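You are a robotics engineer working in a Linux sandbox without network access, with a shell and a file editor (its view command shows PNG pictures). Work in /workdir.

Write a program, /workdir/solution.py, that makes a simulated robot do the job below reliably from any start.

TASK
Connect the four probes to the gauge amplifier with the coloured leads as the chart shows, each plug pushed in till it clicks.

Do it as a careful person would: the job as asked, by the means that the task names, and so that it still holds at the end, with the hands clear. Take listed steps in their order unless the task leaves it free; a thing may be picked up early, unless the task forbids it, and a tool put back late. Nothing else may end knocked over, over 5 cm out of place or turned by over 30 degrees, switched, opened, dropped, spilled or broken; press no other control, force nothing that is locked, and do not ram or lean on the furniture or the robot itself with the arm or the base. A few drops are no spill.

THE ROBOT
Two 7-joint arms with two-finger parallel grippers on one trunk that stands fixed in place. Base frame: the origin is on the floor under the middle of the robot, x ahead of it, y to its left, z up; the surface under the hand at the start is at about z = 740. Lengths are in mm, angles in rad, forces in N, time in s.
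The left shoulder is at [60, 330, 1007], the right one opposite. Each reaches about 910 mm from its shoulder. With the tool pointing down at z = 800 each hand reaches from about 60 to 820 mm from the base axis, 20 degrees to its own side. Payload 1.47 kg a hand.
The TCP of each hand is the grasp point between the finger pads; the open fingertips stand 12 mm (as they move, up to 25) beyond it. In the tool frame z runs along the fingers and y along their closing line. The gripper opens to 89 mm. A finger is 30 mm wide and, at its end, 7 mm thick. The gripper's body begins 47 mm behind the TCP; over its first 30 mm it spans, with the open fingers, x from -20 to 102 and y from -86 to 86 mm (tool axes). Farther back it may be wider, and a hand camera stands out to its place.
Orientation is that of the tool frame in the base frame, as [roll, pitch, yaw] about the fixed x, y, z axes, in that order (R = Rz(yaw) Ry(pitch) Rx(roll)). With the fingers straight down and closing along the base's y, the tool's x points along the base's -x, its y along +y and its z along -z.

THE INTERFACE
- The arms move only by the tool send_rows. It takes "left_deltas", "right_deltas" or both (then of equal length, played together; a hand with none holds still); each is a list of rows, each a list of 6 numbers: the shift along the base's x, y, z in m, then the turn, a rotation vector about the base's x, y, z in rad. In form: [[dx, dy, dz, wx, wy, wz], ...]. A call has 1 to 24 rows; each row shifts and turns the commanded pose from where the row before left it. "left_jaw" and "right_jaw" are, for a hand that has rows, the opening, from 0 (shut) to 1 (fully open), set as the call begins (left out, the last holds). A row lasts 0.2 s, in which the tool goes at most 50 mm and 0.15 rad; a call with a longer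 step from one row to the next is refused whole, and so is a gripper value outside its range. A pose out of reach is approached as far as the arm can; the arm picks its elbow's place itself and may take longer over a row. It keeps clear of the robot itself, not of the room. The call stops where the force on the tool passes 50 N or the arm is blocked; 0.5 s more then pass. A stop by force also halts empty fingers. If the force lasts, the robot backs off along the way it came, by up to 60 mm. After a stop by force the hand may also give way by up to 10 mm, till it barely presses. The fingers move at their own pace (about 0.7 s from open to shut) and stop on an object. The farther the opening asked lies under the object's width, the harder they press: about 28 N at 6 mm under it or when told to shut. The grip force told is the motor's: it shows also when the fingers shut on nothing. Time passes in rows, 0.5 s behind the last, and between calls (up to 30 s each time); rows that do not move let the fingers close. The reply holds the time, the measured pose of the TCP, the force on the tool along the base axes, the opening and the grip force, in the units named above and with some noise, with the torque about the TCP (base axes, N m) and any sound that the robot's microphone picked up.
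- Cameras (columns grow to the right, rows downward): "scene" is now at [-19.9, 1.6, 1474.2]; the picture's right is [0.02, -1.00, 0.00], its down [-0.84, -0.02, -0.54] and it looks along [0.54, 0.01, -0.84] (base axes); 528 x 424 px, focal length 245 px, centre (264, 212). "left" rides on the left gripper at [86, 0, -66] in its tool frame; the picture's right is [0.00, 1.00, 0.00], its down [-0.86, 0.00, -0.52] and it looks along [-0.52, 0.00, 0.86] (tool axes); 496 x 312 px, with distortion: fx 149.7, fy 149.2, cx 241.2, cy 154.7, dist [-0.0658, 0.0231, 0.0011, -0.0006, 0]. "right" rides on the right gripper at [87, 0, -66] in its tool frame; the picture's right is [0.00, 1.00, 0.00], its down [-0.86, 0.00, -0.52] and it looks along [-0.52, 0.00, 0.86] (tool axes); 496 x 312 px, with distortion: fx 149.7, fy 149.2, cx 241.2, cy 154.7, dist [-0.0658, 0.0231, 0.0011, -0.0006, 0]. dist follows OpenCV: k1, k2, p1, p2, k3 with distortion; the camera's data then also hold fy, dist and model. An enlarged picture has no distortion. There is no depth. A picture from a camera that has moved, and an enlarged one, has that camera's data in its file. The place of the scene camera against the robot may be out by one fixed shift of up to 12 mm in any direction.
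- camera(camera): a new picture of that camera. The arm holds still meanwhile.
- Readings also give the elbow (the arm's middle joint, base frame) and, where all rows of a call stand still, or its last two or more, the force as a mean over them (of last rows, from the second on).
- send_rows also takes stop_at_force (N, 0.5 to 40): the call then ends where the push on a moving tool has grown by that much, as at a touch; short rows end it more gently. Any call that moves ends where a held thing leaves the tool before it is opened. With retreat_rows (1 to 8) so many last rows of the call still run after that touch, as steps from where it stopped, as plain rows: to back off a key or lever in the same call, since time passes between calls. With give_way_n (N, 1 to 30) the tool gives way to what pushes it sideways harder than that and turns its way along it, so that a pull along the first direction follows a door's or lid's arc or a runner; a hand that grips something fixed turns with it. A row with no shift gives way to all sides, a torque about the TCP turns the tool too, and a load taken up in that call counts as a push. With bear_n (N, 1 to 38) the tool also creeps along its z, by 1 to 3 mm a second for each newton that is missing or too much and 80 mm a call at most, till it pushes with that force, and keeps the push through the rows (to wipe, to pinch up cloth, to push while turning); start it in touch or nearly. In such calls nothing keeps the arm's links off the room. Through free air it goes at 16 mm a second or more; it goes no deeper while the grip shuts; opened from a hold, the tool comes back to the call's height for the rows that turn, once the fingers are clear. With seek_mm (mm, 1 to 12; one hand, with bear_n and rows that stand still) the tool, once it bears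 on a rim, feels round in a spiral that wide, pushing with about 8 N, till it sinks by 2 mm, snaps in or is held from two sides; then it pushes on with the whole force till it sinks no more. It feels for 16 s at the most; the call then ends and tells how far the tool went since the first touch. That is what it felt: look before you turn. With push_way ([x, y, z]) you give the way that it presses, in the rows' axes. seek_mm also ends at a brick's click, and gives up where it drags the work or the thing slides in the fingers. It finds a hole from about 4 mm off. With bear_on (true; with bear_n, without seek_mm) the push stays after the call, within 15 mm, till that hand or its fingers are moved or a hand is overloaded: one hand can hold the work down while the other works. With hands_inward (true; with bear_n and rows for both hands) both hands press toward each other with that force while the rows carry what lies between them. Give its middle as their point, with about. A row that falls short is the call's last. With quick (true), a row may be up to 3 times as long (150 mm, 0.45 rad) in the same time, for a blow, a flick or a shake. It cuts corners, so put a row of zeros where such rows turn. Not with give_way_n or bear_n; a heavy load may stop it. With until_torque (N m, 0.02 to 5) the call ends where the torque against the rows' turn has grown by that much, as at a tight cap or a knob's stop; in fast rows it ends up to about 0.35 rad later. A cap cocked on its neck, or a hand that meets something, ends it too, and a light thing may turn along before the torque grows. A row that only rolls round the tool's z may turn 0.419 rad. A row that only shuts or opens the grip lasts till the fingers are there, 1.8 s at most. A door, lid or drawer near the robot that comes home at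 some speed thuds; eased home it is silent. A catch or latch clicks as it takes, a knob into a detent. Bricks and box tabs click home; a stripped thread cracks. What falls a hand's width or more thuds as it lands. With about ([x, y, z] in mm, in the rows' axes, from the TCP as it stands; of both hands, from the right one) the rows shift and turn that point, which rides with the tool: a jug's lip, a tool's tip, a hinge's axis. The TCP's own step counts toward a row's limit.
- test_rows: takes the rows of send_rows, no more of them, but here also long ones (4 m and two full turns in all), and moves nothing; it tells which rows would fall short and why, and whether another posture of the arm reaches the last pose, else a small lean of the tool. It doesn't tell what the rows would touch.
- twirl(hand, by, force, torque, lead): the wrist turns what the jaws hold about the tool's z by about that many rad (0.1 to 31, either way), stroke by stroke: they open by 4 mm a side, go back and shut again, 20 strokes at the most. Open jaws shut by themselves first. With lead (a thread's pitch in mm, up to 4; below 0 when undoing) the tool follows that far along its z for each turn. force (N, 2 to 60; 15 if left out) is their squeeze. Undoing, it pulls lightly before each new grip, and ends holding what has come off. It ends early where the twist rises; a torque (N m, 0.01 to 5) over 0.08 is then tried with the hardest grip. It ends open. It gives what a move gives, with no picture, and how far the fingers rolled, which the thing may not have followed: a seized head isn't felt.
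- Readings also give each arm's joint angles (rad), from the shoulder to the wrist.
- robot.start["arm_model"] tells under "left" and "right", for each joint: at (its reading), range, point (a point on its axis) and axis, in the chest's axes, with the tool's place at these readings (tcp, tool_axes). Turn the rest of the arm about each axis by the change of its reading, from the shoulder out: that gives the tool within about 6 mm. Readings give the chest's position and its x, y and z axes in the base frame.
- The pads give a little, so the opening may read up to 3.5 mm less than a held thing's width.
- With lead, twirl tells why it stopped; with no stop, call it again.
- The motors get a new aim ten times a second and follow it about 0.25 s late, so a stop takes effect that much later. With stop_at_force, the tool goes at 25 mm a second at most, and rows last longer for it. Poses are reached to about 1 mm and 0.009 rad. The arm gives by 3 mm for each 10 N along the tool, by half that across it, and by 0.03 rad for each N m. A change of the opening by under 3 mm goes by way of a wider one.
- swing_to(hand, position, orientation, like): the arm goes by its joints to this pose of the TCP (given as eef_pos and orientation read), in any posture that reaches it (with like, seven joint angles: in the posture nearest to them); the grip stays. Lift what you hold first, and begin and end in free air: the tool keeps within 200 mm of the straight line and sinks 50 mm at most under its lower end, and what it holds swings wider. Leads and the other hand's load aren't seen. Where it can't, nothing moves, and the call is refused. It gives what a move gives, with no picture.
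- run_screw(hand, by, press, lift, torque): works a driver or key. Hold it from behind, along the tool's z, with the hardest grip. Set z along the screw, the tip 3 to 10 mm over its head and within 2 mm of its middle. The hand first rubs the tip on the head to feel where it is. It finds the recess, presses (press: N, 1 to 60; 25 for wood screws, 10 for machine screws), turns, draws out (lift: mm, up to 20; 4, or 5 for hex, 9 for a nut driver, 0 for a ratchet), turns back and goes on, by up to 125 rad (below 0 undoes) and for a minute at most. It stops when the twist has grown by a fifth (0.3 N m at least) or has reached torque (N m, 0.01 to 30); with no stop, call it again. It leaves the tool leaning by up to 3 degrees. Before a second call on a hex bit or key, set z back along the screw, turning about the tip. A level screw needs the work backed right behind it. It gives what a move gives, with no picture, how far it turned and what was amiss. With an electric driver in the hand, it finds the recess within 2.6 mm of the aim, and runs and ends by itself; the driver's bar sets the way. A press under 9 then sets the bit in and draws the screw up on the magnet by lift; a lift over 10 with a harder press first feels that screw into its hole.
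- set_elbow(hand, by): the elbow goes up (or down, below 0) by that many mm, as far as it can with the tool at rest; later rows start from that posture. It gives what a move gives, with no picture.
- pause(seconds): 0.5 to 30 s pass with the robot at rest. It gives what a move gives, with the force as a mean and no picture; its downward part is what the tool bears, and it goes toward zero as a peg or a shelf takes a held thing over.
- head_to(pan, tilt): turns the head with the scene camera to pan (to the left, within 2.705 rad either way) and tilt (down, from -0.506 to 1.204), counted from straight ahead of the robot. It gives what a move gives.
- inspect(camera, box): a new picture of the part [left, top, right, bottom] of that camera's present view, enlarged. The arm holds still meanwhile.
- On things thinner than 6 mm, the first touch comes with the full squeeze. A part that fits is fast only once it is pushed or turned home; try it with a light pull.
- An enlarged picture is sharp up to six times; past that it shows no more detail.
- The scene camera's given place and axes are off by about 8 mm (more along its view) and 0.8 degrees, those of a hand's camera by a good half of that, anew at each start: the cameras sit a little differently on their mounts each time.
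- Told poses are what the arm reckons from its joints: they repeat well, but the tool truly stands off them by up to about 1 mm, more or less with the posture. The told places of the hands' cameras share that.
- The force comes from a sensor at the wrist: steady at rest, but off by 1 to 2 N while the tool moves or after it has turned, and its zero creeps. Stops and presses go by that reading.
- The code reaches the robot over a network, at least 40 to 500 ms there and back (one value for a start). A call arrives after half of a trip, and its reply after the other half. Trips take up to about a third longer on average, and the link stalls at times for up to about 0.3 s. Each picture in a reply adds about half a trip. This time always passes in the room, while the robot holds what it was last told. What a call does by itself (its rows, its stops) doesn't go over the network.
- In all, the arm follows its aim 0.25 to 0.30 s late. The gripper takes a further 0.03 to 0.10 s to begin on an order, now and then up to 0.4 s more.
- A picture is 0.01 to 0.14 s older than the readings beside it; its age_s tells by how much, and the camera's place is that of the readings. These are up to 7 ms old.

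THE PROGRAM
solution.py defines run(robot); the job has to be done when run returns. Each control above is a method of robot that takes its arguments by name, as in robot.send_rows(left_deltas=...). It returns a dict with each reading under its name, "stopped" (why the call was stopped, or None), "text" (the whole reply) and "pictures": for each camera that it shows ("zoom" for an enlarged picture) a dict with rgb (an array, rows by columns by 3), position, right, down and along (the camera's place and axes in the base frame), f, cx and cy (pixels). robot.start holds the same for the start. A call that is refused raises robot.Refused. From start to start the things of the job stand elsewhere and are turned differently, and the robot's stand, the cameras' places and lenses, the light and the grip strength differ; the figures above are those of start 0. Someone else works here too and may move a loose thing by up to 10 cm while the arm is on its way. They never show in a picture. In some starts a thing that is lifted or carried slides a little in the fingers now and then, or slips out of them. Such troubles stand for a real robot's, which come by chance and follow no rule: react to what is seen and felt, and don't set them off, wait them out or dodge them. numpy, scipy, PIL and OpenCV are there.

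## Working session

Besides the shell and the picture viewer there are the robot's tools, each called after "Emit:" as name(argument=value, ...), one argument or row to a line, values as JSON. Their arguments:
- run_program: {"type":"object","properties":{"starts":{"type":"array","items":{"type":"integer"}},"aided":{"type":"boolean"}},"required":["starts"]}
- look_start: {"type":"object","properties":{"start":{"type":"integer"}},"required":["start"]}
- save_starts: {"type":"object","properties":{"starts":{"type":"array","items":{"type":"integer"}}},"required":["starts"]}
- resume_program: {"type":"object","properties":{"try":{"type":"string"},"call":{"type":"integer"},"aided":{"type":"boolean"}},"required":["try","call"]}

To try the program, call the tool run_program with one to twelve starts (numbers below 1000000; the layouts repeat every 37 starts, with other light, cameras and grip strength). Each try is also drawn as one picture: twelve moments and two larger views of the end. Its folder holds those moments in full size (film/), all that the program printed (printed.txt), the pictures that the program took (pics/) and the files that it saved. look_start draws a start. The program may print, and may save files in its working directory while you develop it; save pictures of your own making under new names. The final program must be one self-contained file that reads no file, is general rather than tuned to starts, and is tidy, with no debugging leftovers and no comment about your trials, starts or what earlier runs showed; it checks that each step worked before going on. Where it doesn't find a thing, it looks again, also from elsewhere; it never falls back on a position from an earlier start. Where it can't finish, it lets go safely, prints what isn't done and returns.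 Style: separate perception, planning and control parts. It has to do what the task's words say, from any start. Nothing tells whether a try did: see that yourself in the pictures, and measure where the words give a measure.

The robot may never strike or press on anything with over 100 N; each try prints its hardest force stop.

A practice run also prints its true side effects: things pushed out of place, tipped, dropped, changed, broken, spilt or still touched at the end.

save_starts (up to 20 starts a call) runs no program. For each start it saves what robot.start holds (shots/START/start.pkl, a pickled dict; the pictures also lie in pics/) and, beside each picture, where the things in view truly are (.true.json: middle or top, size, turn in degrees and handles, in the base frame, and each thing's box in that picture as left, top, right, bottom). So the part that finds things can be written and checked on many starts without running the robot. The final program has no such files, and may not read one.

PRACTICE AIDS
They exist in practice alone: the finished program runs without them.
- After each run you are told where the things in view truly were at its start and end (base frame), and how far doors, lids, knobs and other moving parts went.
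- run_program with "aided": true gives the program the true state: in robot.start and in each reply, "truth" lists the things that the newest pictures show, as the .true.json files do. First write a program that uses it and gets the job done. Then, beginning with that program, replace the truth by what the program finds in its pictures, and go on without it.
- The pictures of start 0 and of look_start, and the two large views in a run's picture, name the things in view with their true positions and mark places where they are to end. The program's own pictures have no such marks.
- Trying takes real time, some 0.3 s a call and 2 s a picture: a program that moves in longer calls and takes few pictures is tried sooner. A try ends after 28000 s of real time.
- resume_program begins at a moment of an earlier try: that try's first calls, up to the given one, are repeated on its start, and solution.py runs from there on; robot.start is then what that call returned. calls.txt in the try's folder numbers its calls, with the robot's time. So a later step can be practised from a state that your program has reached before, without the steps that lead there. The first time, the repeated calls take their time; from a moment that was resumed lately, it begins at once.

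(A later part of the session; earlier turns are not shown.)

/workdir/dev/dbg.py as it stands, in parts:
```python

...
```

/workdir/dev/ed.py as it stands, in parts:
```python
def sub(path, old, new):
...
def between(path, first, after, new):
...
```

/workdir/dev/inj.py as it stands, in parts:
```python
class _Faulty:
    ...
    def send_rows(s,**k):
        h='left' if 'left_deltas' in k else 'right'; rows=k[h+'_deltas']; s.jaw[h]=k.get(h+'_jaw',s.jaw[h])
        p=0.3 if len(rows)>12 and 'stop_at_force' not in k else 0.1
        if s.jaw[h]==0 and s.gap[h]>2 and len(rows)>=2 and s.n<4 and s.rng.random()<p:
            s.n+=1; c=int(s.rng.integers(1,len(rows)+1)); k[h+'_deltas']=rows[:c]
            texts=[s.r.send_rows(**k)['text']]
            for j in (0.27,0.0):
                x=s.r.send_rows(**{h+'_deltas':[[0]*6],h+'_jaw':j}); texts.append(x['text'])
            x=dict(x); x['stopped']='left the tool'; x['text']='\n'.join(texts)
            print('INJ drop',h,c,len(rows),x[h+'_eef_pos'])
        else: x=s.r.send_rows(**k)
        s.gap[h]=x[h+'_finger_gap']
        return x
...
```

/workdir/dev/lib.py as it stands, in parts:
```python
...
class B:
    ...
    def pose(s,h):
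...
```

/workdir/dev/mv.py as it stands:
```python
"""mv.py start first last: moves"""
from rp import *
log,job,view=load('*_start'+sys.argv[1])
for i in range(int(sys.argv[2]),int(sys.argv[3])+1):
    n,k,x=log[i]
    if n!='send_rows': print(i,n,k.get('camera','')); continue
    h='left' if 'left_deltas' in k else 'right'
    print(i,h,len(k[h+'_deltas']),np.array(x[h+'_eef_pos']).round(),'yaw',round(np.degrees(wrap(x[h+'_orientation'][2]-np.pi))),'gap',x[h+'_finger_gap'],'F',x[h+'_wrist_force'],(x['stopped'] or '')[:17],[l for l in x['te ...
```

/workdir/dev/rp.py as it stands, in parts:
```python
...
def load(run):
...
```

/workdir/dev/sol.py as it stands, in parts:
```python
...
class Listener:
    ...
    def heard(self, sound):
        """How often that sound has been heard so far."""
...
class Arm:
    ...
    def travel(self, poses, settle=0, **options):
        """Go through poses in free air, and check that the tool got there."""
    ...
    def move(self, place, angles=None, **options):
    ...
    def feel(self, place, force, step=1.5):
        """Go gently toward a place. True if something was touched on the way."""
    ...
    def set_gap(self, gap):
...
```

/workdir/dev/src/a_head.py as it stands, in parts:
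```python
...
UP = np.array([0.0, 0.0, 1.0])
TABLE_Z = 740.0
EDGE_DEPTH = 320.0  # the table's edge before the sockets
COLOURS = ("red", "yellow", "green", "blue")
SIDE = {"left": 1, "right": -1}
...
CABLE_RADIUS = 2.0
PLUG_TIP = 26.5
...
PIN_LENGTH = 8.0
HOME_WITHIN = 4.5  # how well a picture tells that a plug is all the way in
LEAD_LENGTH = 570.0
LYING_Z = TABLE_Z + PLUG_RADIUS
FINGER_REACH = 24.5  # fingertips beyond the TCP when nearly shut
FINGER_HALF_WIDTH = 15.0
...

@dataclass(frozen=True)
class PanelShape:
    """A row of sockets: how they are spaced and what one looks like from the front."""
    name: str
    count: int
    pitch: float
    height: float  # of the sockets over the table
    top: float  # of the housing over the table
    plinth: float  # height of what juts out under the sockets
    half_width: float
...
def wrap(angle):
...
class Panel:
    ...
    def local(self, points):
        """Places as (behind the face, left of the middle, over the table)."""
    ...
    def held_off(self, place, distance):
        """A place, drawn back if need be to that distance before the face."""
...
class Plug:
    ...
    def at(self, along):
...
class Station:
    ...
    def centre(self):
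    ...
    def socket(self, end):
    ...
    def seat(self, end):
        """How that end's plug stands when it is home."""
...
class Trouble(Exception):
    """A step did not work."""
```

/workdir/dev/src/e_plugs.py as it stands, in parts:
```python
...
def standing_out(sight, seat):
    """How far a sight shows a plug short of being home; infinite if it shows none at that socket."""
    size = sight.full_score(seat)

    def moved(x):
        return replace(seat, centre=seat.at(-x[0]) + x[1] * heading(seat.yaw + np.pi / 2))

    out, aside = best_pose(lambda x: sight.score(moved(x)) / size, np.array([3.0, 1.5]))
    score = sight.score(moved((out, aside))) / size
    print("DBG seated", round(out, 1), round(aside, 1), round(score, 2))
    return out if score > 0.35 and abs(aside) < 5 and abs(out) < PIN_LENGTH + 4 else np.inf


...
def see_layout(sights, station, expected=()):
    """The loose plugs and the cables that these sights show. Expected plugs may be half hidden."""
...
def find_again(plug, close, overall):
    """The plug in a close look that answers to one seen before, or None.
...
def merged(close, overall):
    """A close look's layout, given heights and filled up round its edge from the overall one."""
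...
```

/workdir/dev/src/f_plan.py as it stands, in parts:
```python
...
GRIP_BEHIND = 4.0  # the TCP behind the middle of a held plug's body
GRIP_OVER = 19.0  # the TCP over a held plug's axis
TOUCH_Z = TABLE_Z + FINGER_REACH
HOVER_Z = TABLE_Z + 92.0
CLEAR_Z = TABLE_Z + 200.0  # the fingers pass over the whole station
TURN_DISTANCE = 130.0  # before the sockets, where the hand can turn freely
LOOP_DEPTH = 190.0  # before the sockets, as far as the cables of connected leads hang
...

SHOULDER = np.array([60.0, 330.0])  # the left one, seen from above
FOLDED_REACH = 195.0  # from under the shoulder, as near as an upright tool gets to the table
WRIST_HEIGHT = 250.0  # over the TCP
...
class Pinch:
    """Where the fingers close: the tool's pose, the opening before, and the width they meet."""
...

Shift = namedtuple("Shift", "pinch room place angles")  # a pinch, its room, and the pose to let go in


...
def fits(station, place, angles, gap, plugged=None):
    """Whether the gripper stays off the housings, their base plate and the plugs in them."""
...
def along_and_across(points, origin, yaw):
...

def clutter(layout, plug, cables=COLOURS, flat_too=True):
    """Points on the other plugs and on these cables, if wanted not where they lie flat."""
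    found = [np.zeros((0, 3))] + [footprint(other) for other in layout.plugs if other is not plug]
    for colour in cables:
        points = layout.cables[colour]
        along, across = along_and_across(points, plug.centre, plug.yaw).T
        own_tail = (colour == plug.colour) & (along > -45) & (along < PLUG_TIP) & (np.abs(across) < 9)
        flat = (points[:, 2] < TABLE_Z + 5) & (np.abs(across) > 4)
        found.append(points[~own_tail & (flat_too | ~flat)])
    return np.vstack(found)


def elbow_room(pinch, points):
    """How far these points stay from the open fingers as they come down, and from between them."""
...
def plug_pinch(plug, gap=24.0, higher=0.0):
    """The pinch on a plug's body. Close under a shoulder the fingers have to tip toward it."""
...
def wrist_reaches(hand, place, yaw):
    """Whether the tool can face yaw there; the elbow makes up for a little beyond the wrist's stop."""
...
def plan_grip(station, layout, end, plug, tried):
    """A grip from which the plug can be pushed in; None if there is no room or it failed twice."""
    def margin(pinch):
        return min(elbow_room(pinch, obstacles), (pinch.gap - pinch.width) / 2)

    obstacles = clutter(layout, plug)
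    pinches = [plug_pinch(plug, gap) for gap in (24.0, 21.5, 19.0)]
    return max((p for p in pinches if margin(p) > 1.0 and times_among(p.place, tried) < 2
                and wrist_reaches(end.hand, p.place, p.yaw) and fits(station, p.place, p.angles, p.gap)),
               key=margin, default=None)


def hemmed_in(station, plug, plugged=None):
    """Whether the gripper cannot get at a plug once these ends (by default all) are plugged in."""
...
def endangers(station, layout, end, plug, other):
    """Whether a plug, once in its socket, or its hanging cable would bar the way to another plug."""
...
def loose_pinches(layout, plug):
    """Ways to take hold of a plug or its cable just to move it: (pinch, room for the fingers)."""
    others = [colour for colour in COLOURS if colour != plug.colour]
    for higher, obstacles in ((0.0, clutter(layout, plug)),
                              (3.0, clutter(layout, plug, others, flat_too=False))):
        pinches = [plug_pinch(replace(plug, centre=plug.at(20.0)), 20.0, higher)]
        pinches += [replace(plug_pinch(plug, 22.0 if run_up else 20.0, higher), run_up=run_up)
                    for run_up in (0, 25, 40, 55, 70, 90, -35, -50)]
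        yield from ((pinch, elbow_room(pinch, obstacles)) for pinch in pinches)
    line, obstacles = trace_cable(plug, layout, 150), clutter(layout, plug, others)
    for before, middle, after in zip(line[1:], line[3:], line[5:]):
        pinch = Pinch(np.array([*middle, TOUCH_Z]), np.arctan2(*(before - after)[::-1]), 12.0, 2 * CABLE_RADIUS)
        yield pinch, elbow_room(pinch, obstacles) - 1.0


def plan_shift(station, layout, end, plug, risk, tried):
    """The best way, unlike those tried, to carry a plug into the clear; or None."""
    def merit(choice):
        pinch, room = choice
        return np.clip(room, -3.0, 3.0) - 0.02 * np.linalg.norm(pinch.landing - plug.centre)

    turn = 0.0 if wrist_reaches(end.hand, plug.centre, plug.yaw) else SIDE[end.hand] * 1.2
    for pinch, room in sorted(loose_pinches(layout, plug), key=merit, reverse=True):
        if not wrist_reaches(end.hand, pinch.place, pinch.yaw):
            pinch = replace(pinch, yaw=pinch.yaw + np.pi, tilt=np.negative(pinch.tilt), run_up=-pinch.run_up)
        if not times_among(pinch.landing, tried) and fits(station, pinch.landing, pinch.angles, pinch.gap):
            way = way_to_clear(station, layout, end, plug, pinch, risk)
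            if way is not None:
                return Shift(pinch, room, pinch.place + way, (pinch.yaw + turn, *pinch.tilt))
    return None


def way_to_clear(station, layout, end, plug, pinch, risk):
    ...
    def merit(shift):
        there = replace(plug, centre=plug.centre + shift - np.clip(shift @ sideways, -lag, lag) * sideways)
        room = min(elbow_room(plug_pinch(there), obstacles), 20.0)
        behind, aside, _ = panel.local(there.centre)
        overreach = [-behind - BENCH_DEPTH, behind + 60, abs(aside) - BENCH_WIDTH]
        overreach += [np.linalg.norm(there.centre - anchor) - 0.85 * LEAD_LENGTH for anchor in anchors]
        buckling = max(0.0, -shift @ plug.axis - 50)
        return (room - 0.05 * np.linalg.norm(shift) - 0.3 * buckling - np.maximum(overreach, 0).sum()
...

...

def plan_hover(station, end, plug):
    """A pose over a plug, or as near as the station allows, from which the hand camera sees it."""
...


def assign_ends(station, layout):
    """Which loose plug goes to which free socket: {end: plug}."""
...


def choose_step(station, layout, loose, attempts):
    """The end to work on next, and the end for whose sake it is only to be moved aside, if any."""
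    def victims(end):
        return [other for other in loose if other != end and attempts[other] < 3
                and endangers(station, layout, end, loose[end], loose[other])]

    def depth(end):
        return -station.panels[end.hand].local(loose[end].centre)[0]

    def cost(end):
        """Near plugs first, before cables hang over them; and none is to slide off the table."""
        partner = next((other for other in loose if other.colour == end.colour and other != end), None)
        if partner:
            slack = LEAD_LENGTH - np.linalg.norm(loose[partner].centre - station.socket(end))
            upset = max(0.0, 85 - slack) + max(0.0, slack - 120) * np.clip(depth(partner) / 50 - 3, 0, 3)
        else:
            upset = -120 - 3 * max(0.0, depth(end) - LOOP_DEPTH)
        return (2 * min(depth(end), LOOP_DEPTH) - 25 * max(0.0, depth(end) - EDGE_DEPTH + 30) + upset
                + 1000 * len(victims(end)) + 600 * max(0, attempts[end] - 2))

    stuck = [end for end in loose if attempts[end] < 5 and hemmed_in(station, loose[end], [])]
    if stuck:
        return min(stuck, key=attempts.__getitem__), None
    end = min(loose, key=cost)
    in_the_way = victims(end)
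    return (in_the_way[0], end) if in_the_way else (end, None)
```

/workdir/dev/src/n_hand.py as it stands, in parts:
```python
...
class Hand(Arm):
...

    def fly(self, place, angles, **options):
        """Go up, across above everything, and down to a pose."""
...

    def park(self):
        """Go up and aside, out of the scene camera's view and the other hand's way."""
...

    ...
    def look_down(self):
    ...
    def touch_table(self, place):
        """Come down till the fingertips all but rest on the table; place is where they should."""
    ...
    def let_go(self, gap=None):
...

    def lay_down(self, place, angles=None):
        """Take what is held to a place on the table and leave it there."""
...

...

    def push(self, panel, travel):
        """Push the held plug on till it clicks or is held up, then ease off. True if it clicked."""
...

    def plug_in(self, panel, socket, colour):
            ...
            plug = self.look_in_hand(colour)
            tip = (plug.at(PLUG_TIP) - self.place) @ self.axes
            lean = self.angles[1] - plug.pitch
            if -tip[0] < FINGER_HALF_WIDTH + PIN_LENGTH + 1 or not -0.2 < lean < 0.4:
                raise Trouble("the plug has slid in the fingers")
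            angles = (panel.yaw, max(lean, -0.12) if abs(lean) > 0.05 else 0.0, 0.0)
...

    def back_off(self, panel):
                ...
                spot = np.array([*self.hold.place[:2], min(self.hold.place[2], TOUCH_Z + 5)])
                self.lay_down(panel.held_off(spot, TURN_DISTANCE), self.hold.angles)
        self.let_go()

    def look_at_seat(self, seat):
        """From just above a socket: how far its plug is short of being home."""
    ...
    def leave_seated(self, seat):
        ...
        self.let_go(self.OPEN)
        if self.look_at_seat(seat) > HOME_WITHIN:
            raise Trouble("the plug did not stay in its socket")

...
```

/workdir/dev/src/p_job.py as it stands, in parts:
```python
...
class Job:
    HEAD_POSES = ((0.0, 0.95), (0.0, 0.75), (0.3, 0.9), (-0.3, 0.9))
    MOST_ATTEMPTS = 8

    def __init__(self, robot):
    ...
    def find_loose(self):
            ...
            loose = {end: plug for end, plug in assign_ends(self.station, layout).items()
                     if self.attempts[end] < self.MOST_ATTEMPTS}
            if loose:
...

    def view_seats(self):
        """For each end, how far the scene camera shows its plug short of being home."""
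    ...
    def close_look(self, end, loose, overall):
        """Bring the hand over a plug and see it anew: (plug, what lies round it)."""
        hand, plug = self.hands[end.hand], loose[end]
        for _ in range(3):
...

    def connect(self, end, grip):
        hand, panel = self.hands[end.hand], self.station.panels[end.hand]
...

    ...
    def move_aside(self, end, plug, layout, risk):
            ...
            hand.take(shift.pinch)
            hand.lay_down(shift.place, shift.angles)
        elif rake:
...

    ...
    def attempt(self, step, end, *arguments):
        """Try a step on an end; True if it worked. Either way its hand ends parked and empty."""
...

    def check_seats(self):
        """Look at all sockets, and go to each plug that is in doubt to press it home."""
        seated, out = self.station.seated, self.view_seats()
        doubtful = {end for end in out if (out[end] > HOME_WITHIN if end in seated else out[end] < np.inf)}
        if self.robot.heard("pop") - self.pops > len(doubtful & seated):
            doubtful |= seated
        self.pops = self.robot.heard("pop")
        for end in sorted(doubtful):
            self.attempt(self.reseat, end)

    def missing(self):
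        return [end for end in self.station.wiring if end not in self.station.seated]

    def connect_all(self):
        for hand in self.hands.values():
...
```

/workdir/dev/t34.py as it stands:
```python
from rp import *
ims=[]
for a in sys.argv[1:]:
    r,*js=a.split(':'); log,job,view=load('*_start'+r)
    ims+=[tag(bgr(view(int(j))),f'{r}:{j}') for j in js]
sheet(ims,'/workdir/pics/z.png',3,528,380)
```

View /workdir/pics/z.png

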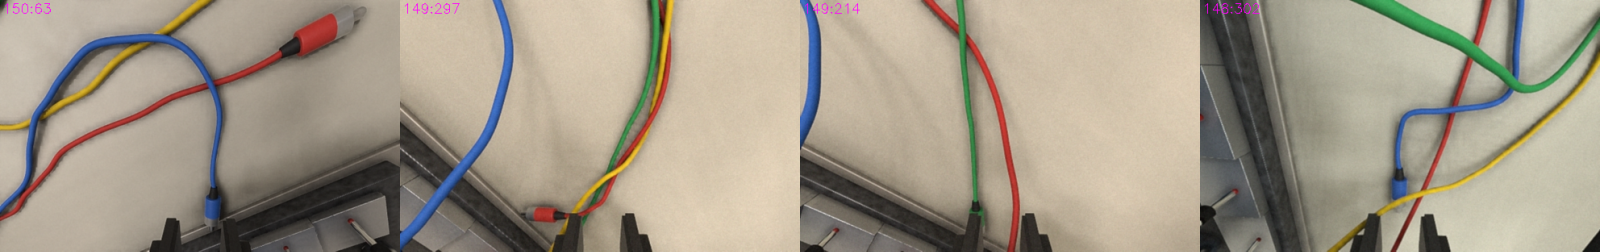

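```bash
cd /workdir/dev && python3 - <<'E'
from ed import *
sub('a_head.py','HOME_WITHIN = 4.5  # how well a picture tells that a plug is all the way in\n','HOME_WITHIN = 1.7  # how well a picture tells that a plug is all the way in\n')
# planning
sub('f_plan.py','''Shift = namedtuple("Shift", "pinch room place angles")  # a pinch, its room, and the pose to let go in
''','''@dataclass
class Shift:
    """A way to move a lead: a pinch, its room, the height to pass at, and the pose to let go in."""
    pinch: Pinch
    room: float
    height: float
    place: np.ndarray
    angles: tuple
''')
sub('f_plan.py','''    pinches = [plug_pinch(plug, gap) for gap in (24.0, 21.5, 19.0)]
''','''    deeper = min(3.0, plug.centre[2] - LYING_Z)  # the height of a raised plug is less sure
    pinches = [plug_pinch(plug, gap, -deeper) for gap in (24.0, 21.5, 19.0)]
''')
between('f_plan.py','    for before, middle, after in zip(line[1:]','def plan_shift','''    for (before, middle, after), gap in product(zip(line[1:], line[3:], line[5:]), (24.0, 12.0)):
        yaw = np.arctan2(*(before - after)[::-1])
        pinch = Pinch(np.array([*middle, TOUCH_Z]), yaw, gap, 2 * CABLE_RADIUS)
        yield pinch, elbow_room(pinch, obstacles) - 1.0


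def passing_height(layout, plug, start, way):
    """The TCP's height at which the fingers pass over the other leads on a straight way."""
    points = clutter(layout, plug, other_colours(plug))
    along, across = along_and_across(points, start, np.arctan2(way[1], way[0])).T
    near = (along > -30) & (along < np.linalg.norm(way) + 30) & (np.abs(across) < 30)
    return points[near, 2].max(initial=TABLE_Z + 12) + FINGER_REACH + 12


''')
sub('f_plan.py','''    others = [colour for colour in COLOURS if colour != plug.colour]
''','''    others = other_colours(plug)
''')
sub('f_plan.py','''def clutter(layout''','''def other_colours(plug):
    return [colour for colour in COLOURS if colour != plug.colour]


def clutter(layout''')
sub('f_plan.py','''                return Shift(pinch, room, pinch.place + way, (pinch.yaw + turn, *pinch.tilt))
''','''                return Shift(pinch, room, passing_height(layout, plug, pinch.place, way),
                             pinch.place + way, (pinch.yaw + turn, *pinch.tilt))
''')
sub('f_plan.py','''        room = min(elbow_room(plug_pinch(there), obstacles), 20.0)
''','''        room = min(elbow_room(plug_pinch(there), obstacles), 20.0)
        if on_cable:
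            room += min(elbow_room(replace(pinch, place=pinch.place + shift), obstacles), 0.0)
''')
between('f_plan.py','def plan_hover','def assign_ends','''def plan_hover(station, end, plug, height):
    """A pose over a plug, or as near as the station allows, from which the hand camera sees it."""
    panel = station.panels[end.hand]
    turn = 0.0 if wrist_reaches(end.hand, plug.centre, plug.yaw) else SIDE[end.hand] * np.pi / 2
    place, angles = np.array([*plug.at(-GRIP_BEHIND)[:2], height]), (plug.yaw + turn, 0.0, 0.0)
    if any(np.linalg.norm((station.seat(other).at(-30) - place)[:2]) < 70 for other in station.seated):
        place[2] = max(height, panel.centre[2] + FINGER_REACH + 20)
    while not fits(station, place - 5 * UP, angles, 30.0):
        place -= 5 * panel.inward
    return place, angles


''')
between('f_plan.py','def choose_step',None,'''def choose_step(station, layout, loose, attempts):
    """The end to work on next, and the end for whose sake it is only to be moved aside, if any."""
    def victims(end):
        return [other for other in loose if other != end and attempts[other] < PATIENCE
                and endangers(station, layout, end, loose[end], loose[other])]

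    def depth(end):
        return -station.panels[end.hand].local(loose[end].centre)[0]

    def cost(end):
        """Near plugs first, before cables hang over them; and none is to slide off the table."""
        partner = next((other for other in loose if other.colour == end.colour and other != end), None)
        if partner:
            slack = LEAD_LENGTH - np.linalg.norm(loose[partner].centre - station.socket(end))
            upset = max(0.0, 85 - slack) + max(0.0, slack - 120) * np.clip(depth(partner) / 50 - 3, 0, 3)
        else:
            upset = -120 - 3 * max(0.0, depth(end) - LOOP_DEPTH)
        return (2 * min(depth(end), LOOP_DEPTH) - 25 * max(0.0, depth(end) - EDGE_DEPTH + 30) + upset
                + 1000 * len(victims(end)) + 600 * (attempts[end] // 3))

    stuck = [end for end in loose if attempts[end] < PATIENCE and hemmed_in(station, loose[end], station.seated)]
    if stuck:
        return min(stuck, key=attempts.__getitem__), None
    end = min(loose, key=cost)
    in_the_way = victims(end)
    if not in_the_way:
        return end, None
    return in_the_way[0], end if victims(in_the_way[0]) else None


''')
sub('f_plan.py','''
SHOULDER = np.array''','''PATIENCE = 7  # attempts on one end for which the others wait
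MOST_ATTEMPTS = 12

SHOULDER = np.array''')
# hand
between('n_hand.py','    def fly(','    def park','''    def fly(self, place, angles, gap=None, settle=0):
        """Go up, across above everything, and down to a pose."""
        over = np.array([place[0], place[1], max(place[2], CLEAR_Z)])
        up = np.array([*self.aim[:2], max(self.aim[2], CLEAR_Z)])
        self.travel([(up, None), (over, angles), (place, angles)], gap=gap, settle=settle)

''')
between('n_hand.py','    def lay_down','    def push','''    def lay_down(self, place, angles, height):
        """Take what is held to a place on the table, passing at a height, and leave it there."""
        height = max(height, self.aim[2])
        self.travel([(np.array([*self.aim[:2], height]), None), (np.array([*place[:2], height]), angles),
                     (place + 15 * UP, None)], step=15.0)
        self.feel(place + UP, 6, step=2.5)
        self.let_go()

    def rake(self, place, angles, stroke):
        """Set the shut fingers on the table and draw them along it."""
        self.fly([*place[:2], CLEAR_Z], angles)
        self.set_gap(0.0)
        self.move(place + 40 * UP)
        self.touch_table(place)
        self.feel(self.aim + stroke, 6, step=5.0)
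        self.move(self.aim - 6 * stroke / np.linalg.norm(stroke) + 2 * UP)

    def carry(self, panel, socket):
        """Lift the plug just taken above all cables, and bring it before its socket, pointing at it."""
        ready = socket - (self.STAND_OFF + PLUG_TIP + GRIP_BEHIND) * panel.inward + GRIP_OVER * UP
        lifted = np.array([*self.aim[:2], ready[2] + 25])
        self.travel([(lifted, None), (panel.held_off(lifted, TURN_DISTANCE), None),
                     (panel.held_off(ready + 25 * UP, TURN_DISTANCE), (panel.yaw, 0.0, 0.0)),
                     (ready + 25 * UP, None), (ready, None)], step=22.0, settle=2)

''')
sub('n_hand.py','''            tip = (plug.at(PLUG_TIP) - self.place) @ self.axes
            lean = self.angles[1] - plug.pitch
            if -tip[0] < FINGER_HALF_WIDTH + PIN_LENGTH + 1 or not -0.2 < lean < 0.4:
''','''            middle, tip = (plug.at(np.array([0.0, PLUG_TIP])) - self.place) @ self.axes
            lean = self.angles[1] - plug.pitch
            if (-tip[0] < FINGER_HALF_WIDTH + PIN_LENGTH + 1 or middle[2] > FINGER_REACH - 1.5
                    or not -0.2 < lean < 0.4):
''')
sub('n_hand.py','''                self.lay_down(panel.held_off(spot, TURN_DISTANCE), self.hold.angles)''','''                self.lay_down(panel.held_off(spot, TURN_DISTANCE), self.hold.angles, self.aim[2])''')
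sub('n_hand.py','if self.look_at_seat(seat) > HOME_WITHIN:','if self.look_at_seat(seat) > PIN_LENGTH / 2:')
# job
sub('p_job.py','    MOST_ATTEMPTS = 8\n','')
sub('p_job.py','self.MOST_ATTEMPTS','MOST_ATTEMPTS')
between('p_job.py','        hand, plug = self.hands[end.hand], loose[end]','    def connect(','''        hand, plug, height = self.hands[end.hand], loose[end], HOVER_Z
        for _ in range(3):
            hand.fly(*plan_hover(self.station, end, plug, height), gap=hand.OPEN, settle=2)
            close = see_layout([hand.look_down()], self.station, {**loose, end: plug}.values())
            seen = find_again(plug, close, overall)
            if seen: print("DBG close", np.round(seen.centre, 1), np.round(seen.centre - plug.centre, 1), round(np.degrees(seen.pitch)), round(np.degrees(seen.yaw)), round(np.degrees(wrap(seen.yaw - plug.yaw))), round(seen.score, 2))
            if seen and np.linalg.norm(seen.centre - plug.centre) < 15 and abs(wrap(seen.yaw - plug.yaw)) < 0.5:
                return seen, merged(close, overall)
            plug, height = (seen, HOVER_Z) if seen else (plug, CLEAR_Z)
        raise Trouble("the plug is not where it was")

''')
sub('p_job.py','hand.lay_down(shift.place, shift.angles)','hand.lay_down(shift.place, shift.angles, shift.height)')
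between('p_job.py','    def check_seats','    def missing','''    def check_seats(self):
        """Look at all sockets, and go to each plug that is in doubt to press it home."""
        seated, out = self.station.seated, self.view_seats()
        doubtful = {end for end in out if (out[end] > HOME_WITHIN if end in seated else out[end] < np.inf)}
        torn_out = [end.colour for end in seated if np.isinf(out[end])]
        unexplained = self.robot.heard("pop") - self.pops > len(torn_out)
        doubtful |= {end for end in seated if unexplained or end.colour in torn_out}
        self.pops = self.robot.heard("pop")
        if getattr(self.robot.robot.r, "all", 0) and not self.missing(): doubtful |= seated  # DBG
        for end in sorted(doubtful):
            print("DBG reseat", end)
            self.attempt(self.reseat, end)

''')
sub('e_plugs.py','''    print("DBG seated"''','''    if score > 0.2: print("DBG seated"''')
E
sed -i 's/s.n=0$/s.n=0; s.all=1/; s/s.gap\[h\]>2 and/s.gap[h]>9 and/; s/s.n<4/s.n<3/' inj.py; ./build.sh dev/dbg.py dev/inj.py; cat sm.py
```

```text
"""summary of logs: sm.py 015"""
import glob,sys,re
for d in sorted(glob.glob(f'/workdir/runs/{sys.argv[1]}*/log.txt'),key=lambda d:int(re.search(r'start(\d+)',d)[1])):
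    out=[]
    for l in open(d):
        w=l.split()
        if len(w)<2: continue
        if w[1]!='DBG': out.append('!['+' '.join(w[:1]+(w[6:] if 'end:' in w else w[1:]))[:44]+']')
        elif w[2]=='---': out.append('|'+w[3][0]+w[4][0].upper()+('<'+w[6][0] if w[5]=='for' else ''))
        elif w[2]=='shift': out.append('c' if ' 4.0 ' in l else 's')
        elif w[2]=='rake': out.append('r')
        elif w[2]=='push': out.append('+' if w[-1]=='True' else '-' if w[-2]=='True' else '.')
    s=int(re.search(r'start(\d+)',d)[1]); print(s,f'({s%37})',''.join(out).replace('All four leads are connected as the chart shows.','OK'))
```

```bash
cd /workdir/dev && sed -i 's/self.feel(self.aim + stroke, 6, step=5.0)/self.feel(self.aim + stroke, 8, step=5.0)/' src/n_hand.py && sed -i "s/        elif w\[2\]=='rake'/        elif w[2]=='reseat': out.append('|=')\n&/; s/\[:44\]/[:30]/" sm.py && ./build.sh dev/dbg.py dev/inj.py
```

```text
(no output)
```

Emit:
run_program(
  starts=[148,149,150,158,159,160],
  aided=true,
)

```text
start 148: the program ran to its end; ended at 695 s after 352 calls; force stops 0; side effects: none; picture: runs/024_start148/film.png
truly, at the start (base frame, mm): red lead middle [415.0, 41.0, 745.0]; red plug middle [392.0, 324.0, 747.0], turned 179.0 degrees; red plug middle [451.0, -241.0, 747.0], turned 1.0 degrees; yellow lead middle [305.0, 79.0, 742.0]; yellow plug middle [310.0, 365.0, 747.0], turned 3.0 degrees; yellow plug middle [301.0, -207.0, 747.0], turned 3.0 degrees; blue lead middle [438.0, 76.0, 742.0]; blue plug middle [444.0, 354.0, 747.0], turned 178.0 degrees; blue plug middle [435.0, -202.0, 747.0], turned 0.0 degrees; green lead middle [363.0, -60.0, 743.0]; green plug middle [325.0, 215.0, 747.0], turned -172.0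 degrees; green plug middle [410.0, -333.0, 747.0], turned 11.0 degrees; wiring chart middle [765.0, -63.0, 908.0], turned -89.0 degrees
truly, at the end (base frame, mm): red lead middle [389.0, 31.0, 774.0]; red plug middle [491.0, 218.0, 846.0], turned 87.0 degrees; red plug middle [491.0, -160.0, 792.0], turned -100.0 degrees; yellow lead middle [358.0, 62.0, 777.0]; yellow plug middle [491.0, 166.0, 845.0], turned 62.0 degrees; yellow plug middle [491.0, -68.0, 792.0], turned 98.0 degrees; blue lead middle [394.0, -53.0, 773.0]; blue plug middle [491.0, 114.0, 845.0], turned 61.0 degrees; blue plug middle [491.0, -252.0, 791.0], turned -90.0 degrees; green lead middle [368.0, 15.0, 778.0]; green plug middle [491.0, 62.0, 846.0], turned -67.0 degrees; green plug middle [491.0, -114.0, 791.0], turned -88.0 degrees; rest post middle [435.0, 810.0, 778.0], turned -90.0 degrees; data tag middle [360.0, 810.0, 757.0], turned -90.0 degrees
346 All four leads are connected as the chart shows.

start 149: the program ran to its end; ended at 754 s after 361 calls; force stops 0; side effects: none; picture: runs/024_start149/film.png
truly, at the start (base frame, mm): red lead middle [481.0, -24.0, 742.0]; red plug middle [475.0, 262.0, 747.0], turned -179.0 degrees; red plug middle [491.0, -309.0, 747.0], turned 2.0 degrees; yellow lead middle [363.0, 18.0, 742.0]; yellow plug middle [346.0, 304.0, 747.0], turned 7.0 degrees; yellow plug middle [380.0, -267.0, 747.0], turned 7.0 degrees; blue lead middle [551.0, -106.0, 744.0]; blue plug middle [585.0, 165.0, 747.0], turned 163.0 degrees; blue plug middle [559.0, -383.0, 747.0], turned 4.0 degrees; green lead middle [544.0, 64.0, 743.0]; green plug middle [539.0, 340.0, 747.0], turned 0.0 degrees; green plug middle [575.0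, -205.0, 747.0], turned -149.0 degrees
truly, at the end (base frame, mm): red lead middle [488.0, 34.0, 773.0]; red plug middle [591.0, 218.0, 846.0], turned -64.0 degrees; red plug middle [591.0, -160.0, 791.0], turned 111.0 degrees; yellow lead middle [457.0, 58.0, 778.0]; yellow plug middle [591.0, 166.0, 846.0], turned 19.0 degrees; yellow plug middle [591.0, -67.0, 792.0], turned 89.0 degrees; blue lead middle [493.0, -66.0, 772.0]; blue plug middle [591.0, 114.0, 846.0], turned -66.0 degrees; blue plug middle [591.0, -252.0, 791.0], turned -97.0 degrees; green lead middle [461.0, -3.0, 776.0]; green plug middle [591.0, 62.0, 846.0], turned -63.0 degrees; green plug middle [591.0, -113.0, 792.0], turned -91.0 degrees
355 All four leads are connected as the chart shows.

start 150: the program ran to its end; ended at 567 s after 350 calls; force stops 0; side effects: none; picture: runs/024_start150/film.png
truly, at the start (base frame, mm): red lead middle [381.0, -48.0, 742.0]; red plug middle [394.0, 238.0, 747.0], turned 177.0 degrees; red plug middle [371.0, -333.0, 747.0], turned -2.0 degrees; yellow lead middle [342.0, 118.0, 743.0]; yellow plug middle [395.0, 396.0, 747.0], turned -13.0 degrees; yellow plug middle [270.0, -153.0, 747.0], turned 167.0 degrees; blue lead middle [438.0, -71.0, 743.0]; blue plug middle [453.0, 206.0, 747.0], turned 176.0 degrees; blue plug middle [426.0, -348.0, 747.0], turned -2.0 degrees; green lead middle [308.0, 20.0, 742.0]; green plug middle [318.0, 296.0, 747.0], turned 17.0 degrees; green plug middle [311.0, -257.0, 747.0], turned 1.0 degrees; wiring chart middle [768.0, -4.0, 908.0], turned -91.0 degrees
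truly, at the end (base frame, mm): red lead middle [395.0, 45.0, 772.0]; red plug middle [490.0, 218.0, 845.0], turned 54.0 degrees; red plug middle [491.0, -160.0, 791.0], turned -99.0 degrees; yellow lead middle [357.0, 60.0, 776.0]; yellow plug middle [490.0, 166.0, 845.0], turned 68.0 degrees; yellow plug middle [491.0, -68.0, 791.0], turned -94.0 degrees; blue lead middle [405.0, -59.0, 770.0]; blue plug middle [491.0, 114.0, 845.0], turned -56.0 degrees; blue plug middle [491.0, -252.0, 792.0], turned -90.0 degrees; green lead middle [360.0, -15.0, 775.0]; green plug middle [491.0, 62.0, 845.0], turned -83.0 degrees; green plug middle [491.0, -114.0, 791.0], turned -110.0 degrees; rest post middle [435.0, 810.0, 778.0], turned -90.0 degrees
344 All four leads are connected as the chart shows.

start 158: the program ran to its end; ended at 752 s after 383 calls; force stops 0; side effects: none; picture: runs/024_start158/film.png
truly, at the start (base frame, mm): red lead middle [577.0, 56.0, 742.0]; red plug middle [605.0, 341.0, 747.0], turned 176.0 degrees; red plug middle [565.0, -229.0, 747.0], turned -3.0 degrees; yellow lead middle [356.0, 27.0, 742.0]; yellow plug middle [371.0, 312.0, 747.0], turned 1.0 degrees; yellow plug middle [342.0, -259.0, 747.0], turned 1.0 degrees; blue lead middle [510.0, -162.0, 743.0]; blue plug middle [541.0, 115.0, 747.0], turned 174.0 degrees; blue plug middle [481.0, -437.0, 747.0], turned -5.0 degrees; green lead middle [505.0, -58.0, 742.0]; green plug middle [504.0, 221.0, 747.0], turned 175.0 degrees; green plug middle [509.0, -335.0, 747.0], turned 0.0 degrees
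truly, at the end (base frame, mm): red lead middle [490.0, -14.0, 773.0]; red plug middle [591.0, 168.0, 846.0], turned 86.0 degrees; red plug middle [591.0, -210.0, 791.0], turned -100.0 degrees; yellow lead middle [457.0, 7.0, 776.0]; yellow plug middle [591.0, 116.0, 845.0], turned -66.0 degrees; yellow plug middle [591.0, -118.0, 791.0], turned -98.0 degrees; blue lead middle [494.0, -107.0, 770.0]; blue plug middle [591.0, 64.0, 846.0], turned -52.0 degrees; blue plug middle [591.0, -302.0, 791.0], turned -91.0 degrees; green lead middle [461.0, -55.0, 775.0]; green plug middle [591.0, 12.0, 846.0], turned 58.0 degrees; green plug middle [591.0, -164.0, 792.0], turned -91.0 degrees; data tag middle [460.0, 760.0, 757.0], turned -90.0 degrees; rest post middle [535.0, 760.0, 778.0], turned -90.0 degrees
377 All four leads are connected as the chart shows.

start 159: the program ran to its end; ended at 620 s after 399 calls; force stops 0; side effects: none; picture: runs/024_start159/film.png
truly, at the start (base frame, mm): red lead middle [402.0, 101.0, 743.0]; red plug middle [412.0, 386.0, 747.0], turned 174.0 degrees; red plug middle [394.0, -183.0, 747.0], turned -1.0 degrees; yellow lead middle [248.0, -28.0, 742.0]; yellow plug middle [259.0, 258.0, 747.0], turned 1.0 degrees; yellow plug middle [237.0, -313.0, 747.0], turned 2.0 degrees; blue lead middle [442.0, -82.0, 743.0]; blue plug middle [435.0, 196.0, 747.0], turned -179.0 degrees; blue plug middle [454.0, -359.0, 747.0], turned 3.0 degrees; green lead middle [379.0, 46.0, 742.0]; green plug middle [419.0, 319.0, 747.0], turned 180.0 degrees; green plug middle [340.0, -228.0, 747.0], turned -7.0 degrees; wiring chart middle [759.0, -32.0, 908.0], turned -90.0 degrees
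truly, at the end (base frame, mm): red lead middle [385.0, 35.0, 777.0]; red plug middle [491.0, 218.0, 846.0], turned 77.0 degrees; red plug middle [491.0, -160.0, 792.0], turned -91.0 degrees; yellow lead middle [279.0, 81.0, 753.0]; yellow plug middle [184.0, 333.0, 747.0], turned 0.0 degrees; yellow plug middle [491.0, -68.0, 792.0], turned -93.0 degrees; blue lead middle [392.0, -63.0, 777.0]; blue plug middle [491.0, 114.0, 846.0], turned -89.0 degrees; blue plug middle [491.0, -252.0, 792.0], turned 97.0 degrees; green lead middle [373.0, 17.0, 775.0]; green plug middle [491.0, 62.0, 846.0], turned -82.0 degrees; green plug middle [491.0, -114.0, 792.0], turned -92.0 degrees; rest post middle [435.0, 810.0, 778.0], turned -90.0 degrees; data tag middle [360.0, 810.0, 757.0], turned -90.0 degrees
393 Not done: no loose plug is in sight that can be handled. Still to be plugged in: the yellow lead at the probes.

start 160: the program ran to its end; ended at 286 s after 151 calls; force stops 1, the hardest at 447 N; side effects: none; picture: runs/024_start160/film.png
truly, at the start (base frame, mm): red lead middle [383.0, 27.0, 742.0]; red plug middle [390.0, 313.0, 747.0], turned 178.0 degrees; red plug middle [380.0, -258.0, 747.0], turned 0.0 degrees; yellow lead middle [348.0, -93.0, 744.0]; yellow plug middle [481.0, 111.0, 749.0], turned 64.0 degrees; yellow plug middle [339.0, -369.0, 747.0], turned 0.0 degrees; blue lead middle [445.0, 18.0, 742.0]; blue plug middle [425.0, 295.0, 747.0], turned -177.0 degrees; blue plug middle [470.0, -259.0, 747.0], turned 6.0 degrees; green lead middle [321.0, 33.0, 742.0]; green plug middle [318.0, 308.0, 747.0], turned -170.0 degrees; green plug middle [300.0, -241.0, 747.0], turned 6.0 degrees; wiring chart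 middle [765.0, 9.0, 908.0], turned -92.0 degrees
truly, at the end (base frame, mm): red lead middle [380.0, 66.0, 744.0]; red plug middle [435.0, 347.0, 747.0], turned -16.0 degrees; red plug middle [365.0, -218.0, 747.0], turned -166.0 degrees; yellow lead middle [301.0, 22.0, 744.0]; yellow plug middle [353.0, 288.0, 747.0], turned -66.0 degrees; yellow plug middle [324.0, -259.0, 747.0], turned -177.0 degrees; blue lead middle [374.0, 2.0, 768.0]; blue plug middle [491.0, 114.0, 846.0], turned 84.0 degrees; blue plug middle [378.0, -250.0, 747.0], turned 174.0 degrees; green lead middle [317.0, 35.0, 742.0]; green plug middle [317.0, 314.0, 747.0], turned 172.0 degrees; green plug middle [300.0, -241.0, 747.0], turned 6.0 degrees; wiring chart middle [765.0, 9.0, 908.0], turned -92.0 degrees
149 Not done: the left arm cannot get clear. Still to be plugged in: the red lead at the probes, the yellow lead at the probes, the green lead at the probes, the red lead at the amplifier, the yellow
```

```bash
cd /workdir; python3 dev/sm.py 024; cd dev; python3 jl.py 024
```

```text
148 (0) |rRr|rL![51 INJ drop left 14 24 [375.4,]![52 the left arm stopped short.]|gLc|bL+|rLs![99 INJ drop left 3 6 [436.0, 3]|rL![111 INJ drop left 4 4 [457.0, ]![112 the left arm stopped short]|gL+|gR+|yR+|yL+|rL+|rR+|bR+|=....|=...-|=....|=...-|=.-|=...-|=...-|=.-![346 All four leads are connect]
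149 (1) |gRr|bLr|bL+|gL![81 INJ drop left 10 24 [475.0,]![82 the left arm stopped short.]|gRs![94 INJ drop right 5 10 [470.4,]![95 the right arm stopped short]|rR+|rLs|rL![136 INJ drop left 1 4 [558.8, ]![137 the left arm stopped short]|rLc|gL+|gR+|bR+|yR+|yL+|rL+|=.-|=.-|=.-|=-|=.-|=.-|=.-|=-![355 All four leads are connect]
150 (2) |bLc|rLs![55 INJ drop left 9 15 [358.5, ]![56 the left arm stopped short.]|bLc|bL+|rL![104 INJ drop left 16 17 [482.3]+|yL![117 INJ drop left 1 24 [394.6,]![118 the left arm stopped short]|yL+|yR+|gR+|gL+|rR<bs|bR+|rR+|=..-|=...-|=..-|=..-|=.-|=..-|=..-|=..-![344 All four leads are connect]
158 (10) |rRr|rLs|bLs![68 INJ drop left 1 6 [491.2, 3]|gL![83 INJ drop left 17 17 [581.7,]+|rL![100 INJ drop left 2 17 [569.0,]-![104 the plug is no longer in t]|rLr|bL+|rLc|yL+|yR+|rL+|gR+|bR<rs|bR<rs|rR+|bR+|=.-|=..-|=.-|=.-|=.-|=.-|=.-|=..-![377 All four leads are connect]
159 (11) |bL![38 INJ drop left 22 24 [374.8,]![39 the left arm stopped short.]|bRs|bLs|gLs|gL+|gR![110 INJ drop right 8 17 [476.0]-![114 the plug has slid in the f]|gR![131 INJ drop right 4 24 [334.4]![132 the right arm stopped shor]|gR+|rRs|bR+|bLs|rL+|rRs|rR+|yR+|bL+|yL![280 the left arm stopped short]|yL![288 the left arm stopped short]|yL![296 the left arm stopped short]|yL![304 the left arm stopped short]|yL![312 the left arm stopped short]|yL![320 the left arm stopped short]|yL![328 the left arm stopped short]|yL![336 the left arm stopped short]|yL![344 the left arm stopped short]|yL![352 the left arm stopped short]|yL![360 the left arm stopped short]|yL![368 the left arm stopped short]![393 Not done: no loose plug is]
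160 (12) |yLc|bRr|yLs|bL+|rLc|rL![112 INJ drop left 1 2 [461.5, ]![113 the left arm stopped short]|rLc![149 Not done: the left arm can]
148 l [0.8 0.5] 3.07 -2.91 r [1.6 1.3] 2.94 -3.08 [] F 26 [('heard: snap', 8), ('heard: thud', 1)]
149 l [0.9 0.6] 2.88 -3.0 r [2.4 2.8] 2.76 -3.0 [] F 28 [('heard: snap', 8)]
150 l [0.8 0.5] 2.99 -2.91 r [2.2 2.6] 2.96 -2.94 [] F 32 [('heard: snap', 8)]
158 l [0.6 0.4] 2.82 -2.79 r [2.4 2.8] 2.84 -3.06 [] F 24 [('heard: snap', 8)]
159 l [0.9 0.6] 3.06 -2.92 r [2.5 1.6] 3.09 -3.06 [280, 282, 288, 290, 296, 298, 304, 306, 312, 314, 320, 322, 328, 330, 336, 338, 344, 346, 352, 354, 360, 362, 368, 370] F 18 [('heard: snap', 7), ('heard: thud', 1)]
160 l [1.2 1. ] 2.84 -2.83 r [2.4 2.9] 2.96 -2.84 [] F 16 [('heard: snap', 1)]
```

```bash
cd /workdir/dev; python3 mv.py 160 138 151; python3 - <<'E'
import pickle,numpy as np
log=pickle.load(open('/workdir/runs/024_start160/rec.pkl','rb'))
for i in range(139,152):
    n,k,x=log[i]; print(i,n,x.get('left_joint angles'),x.get('left_elbow'),x['stopped'])
for i,(n,k,x) in enumerate(log):
    if x['stopped'] and 'touch' not in x['stopped'] and i<139: print(i,n,x['stopped'][:150])
E
tail -8 ../runs/024_start160/log.txt | cut -c1-200
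```

```text
138 left 10 [413. 259. 833.] yaw 47 gap 0.0 F [-0.1, 0.0, -0.2]  []
139 left 1 [413. 259. 833.] yaw 47 gap 0.0 F [0.1, 0.1, 0.0]  []
140 left 4 [412. 259. 873.] yaw 47 gap 0.0 F [-0.1, 0.2, -0.1]  []
141 left 9 [ 385.  439. 1038.] yaw 56 gap 0.0 F [0.1, 0.3, -0.1]  []
142 left 9 [413. 258. 873.] yaw 47 gap 0.0 F [0.4, 0.0, 0.1]  []
143 left 9 [ 385.  440. 1038.] yaw 56 gap 0.0 F [0.1, 0.2, 0.0]  []
144 left 9 [412. 258. 874.] yaw 47 gap 0.0 F [0.0, 0.2, -0.1]  []
145 left 9 [ 384.  439. 1038.] yaw 56 gap 0.0 F [0.2, 0.1, -0.1]  []
146 left 9 [413. 259. 873.] yaw 47 gap 0.0 F [0.1, 0.0, -0.1]  []
147 right 1 [ 348. -451. 1018.] yaw -58 gap 24.2 F [1.0, 0.8, -0.5]  []
148 right 4 [ 348. -451. 1058.] yaw -58 gap 24.2 F [1.3, 0.8, -0.5]  []
149 right 4 [ 349. -450. 1017.] yaw -58 gap 24.2 F [1.0, 0.7, -0.1]  []
139 send_rows [0.649, -0.253, -0.527, 2.777, 0.014, 0.408, -2.208] [53.0, 369.1, 1302.0] None
140 send_rows [0.586, -0.379, -0.466, 2.738, -0.07, 0.569, -2.131] [19.0, 386.0, 1297.0] None
141 send_rows [0.323, -0.627, -0.494, 2.34, -0.318, 1.299, -2.189] [-59.1, 396.0, 1272.0] None
142 send_rows [0.569, -0.374, -0.445, 2.738, -0.052, 0.562, -2.143] [19.1, 383.2, 1297.0] None
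143 send_rows [0.304, -0.625, -0.482, 2.344, -0.309, 1.292, -2.203] [-60.0, 393.0, 1272.1] None
144 send_rows [0.555, -0.375, -0.431, 2.738, -0.037, 0.565, -2.157] [17.9, 382.0, 1297.2] None
145 send_rows [0.29, -0.62, -0.471, 2.344, -0.302, 1.292, -2.21] [-59.9, 391.0, 1273.2] None
146 send_rows [0.539, -0.372, -0.415, 2.74, -0.03, 0.562, -2.162] [18.1, 379.8, 1297.0] None
147 send_rows [0.539, -0.372, -0.415, 2.74, -0.03, 0.564, -2.162] [18.1, 379.8, 1297.0] None
148 send_rows [0.539, -0.372, -0.415, 2.74, -0.03, 0.564, -2.162] [18.1, 379.8, 1297.0] None
149 send_rows [0.539, -0.372, -0.415, 2.74, -0.03, 0.564, -2.162] [18.1, 379.8, 1297.0] None
112 INJ drop left 1 2 [461.5, 218.7, 865.3]
113 The red lead, left end: the left arm stopped short.
117 DBG seated 0.4 -0.1 0.85
120 DBG --- red left None 7 7 216
122 DBG close [465.9 305.9 747. ] [-0.6 -0.   0. ] 0 54 2 0.78
122 DBG shift [-25. -36.  18.] 4.0 0.0 46.0 [-44.  32.   0.]
128 DBG take [ 0.2 -0.6  0.7] 3.1 [ 0.2 -0.1 -0.1]
149 Not done: the left arm cannot get clear. Still to be plugged in: the red lead at the probes, the yellow lead at the probes, the green lead at the probes, the red lead at the amplifier, the yellow Traceback (most recent call last):
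  File "/workdir/dev/mv.py", line 5, in <module>
    n,k,x=log[i]
          ~~~^^^
IndexError: list index out of range
Traceback (most recent call last):
  File "<stdin>", line 4, in <module>
IndexError: list index out of range
```

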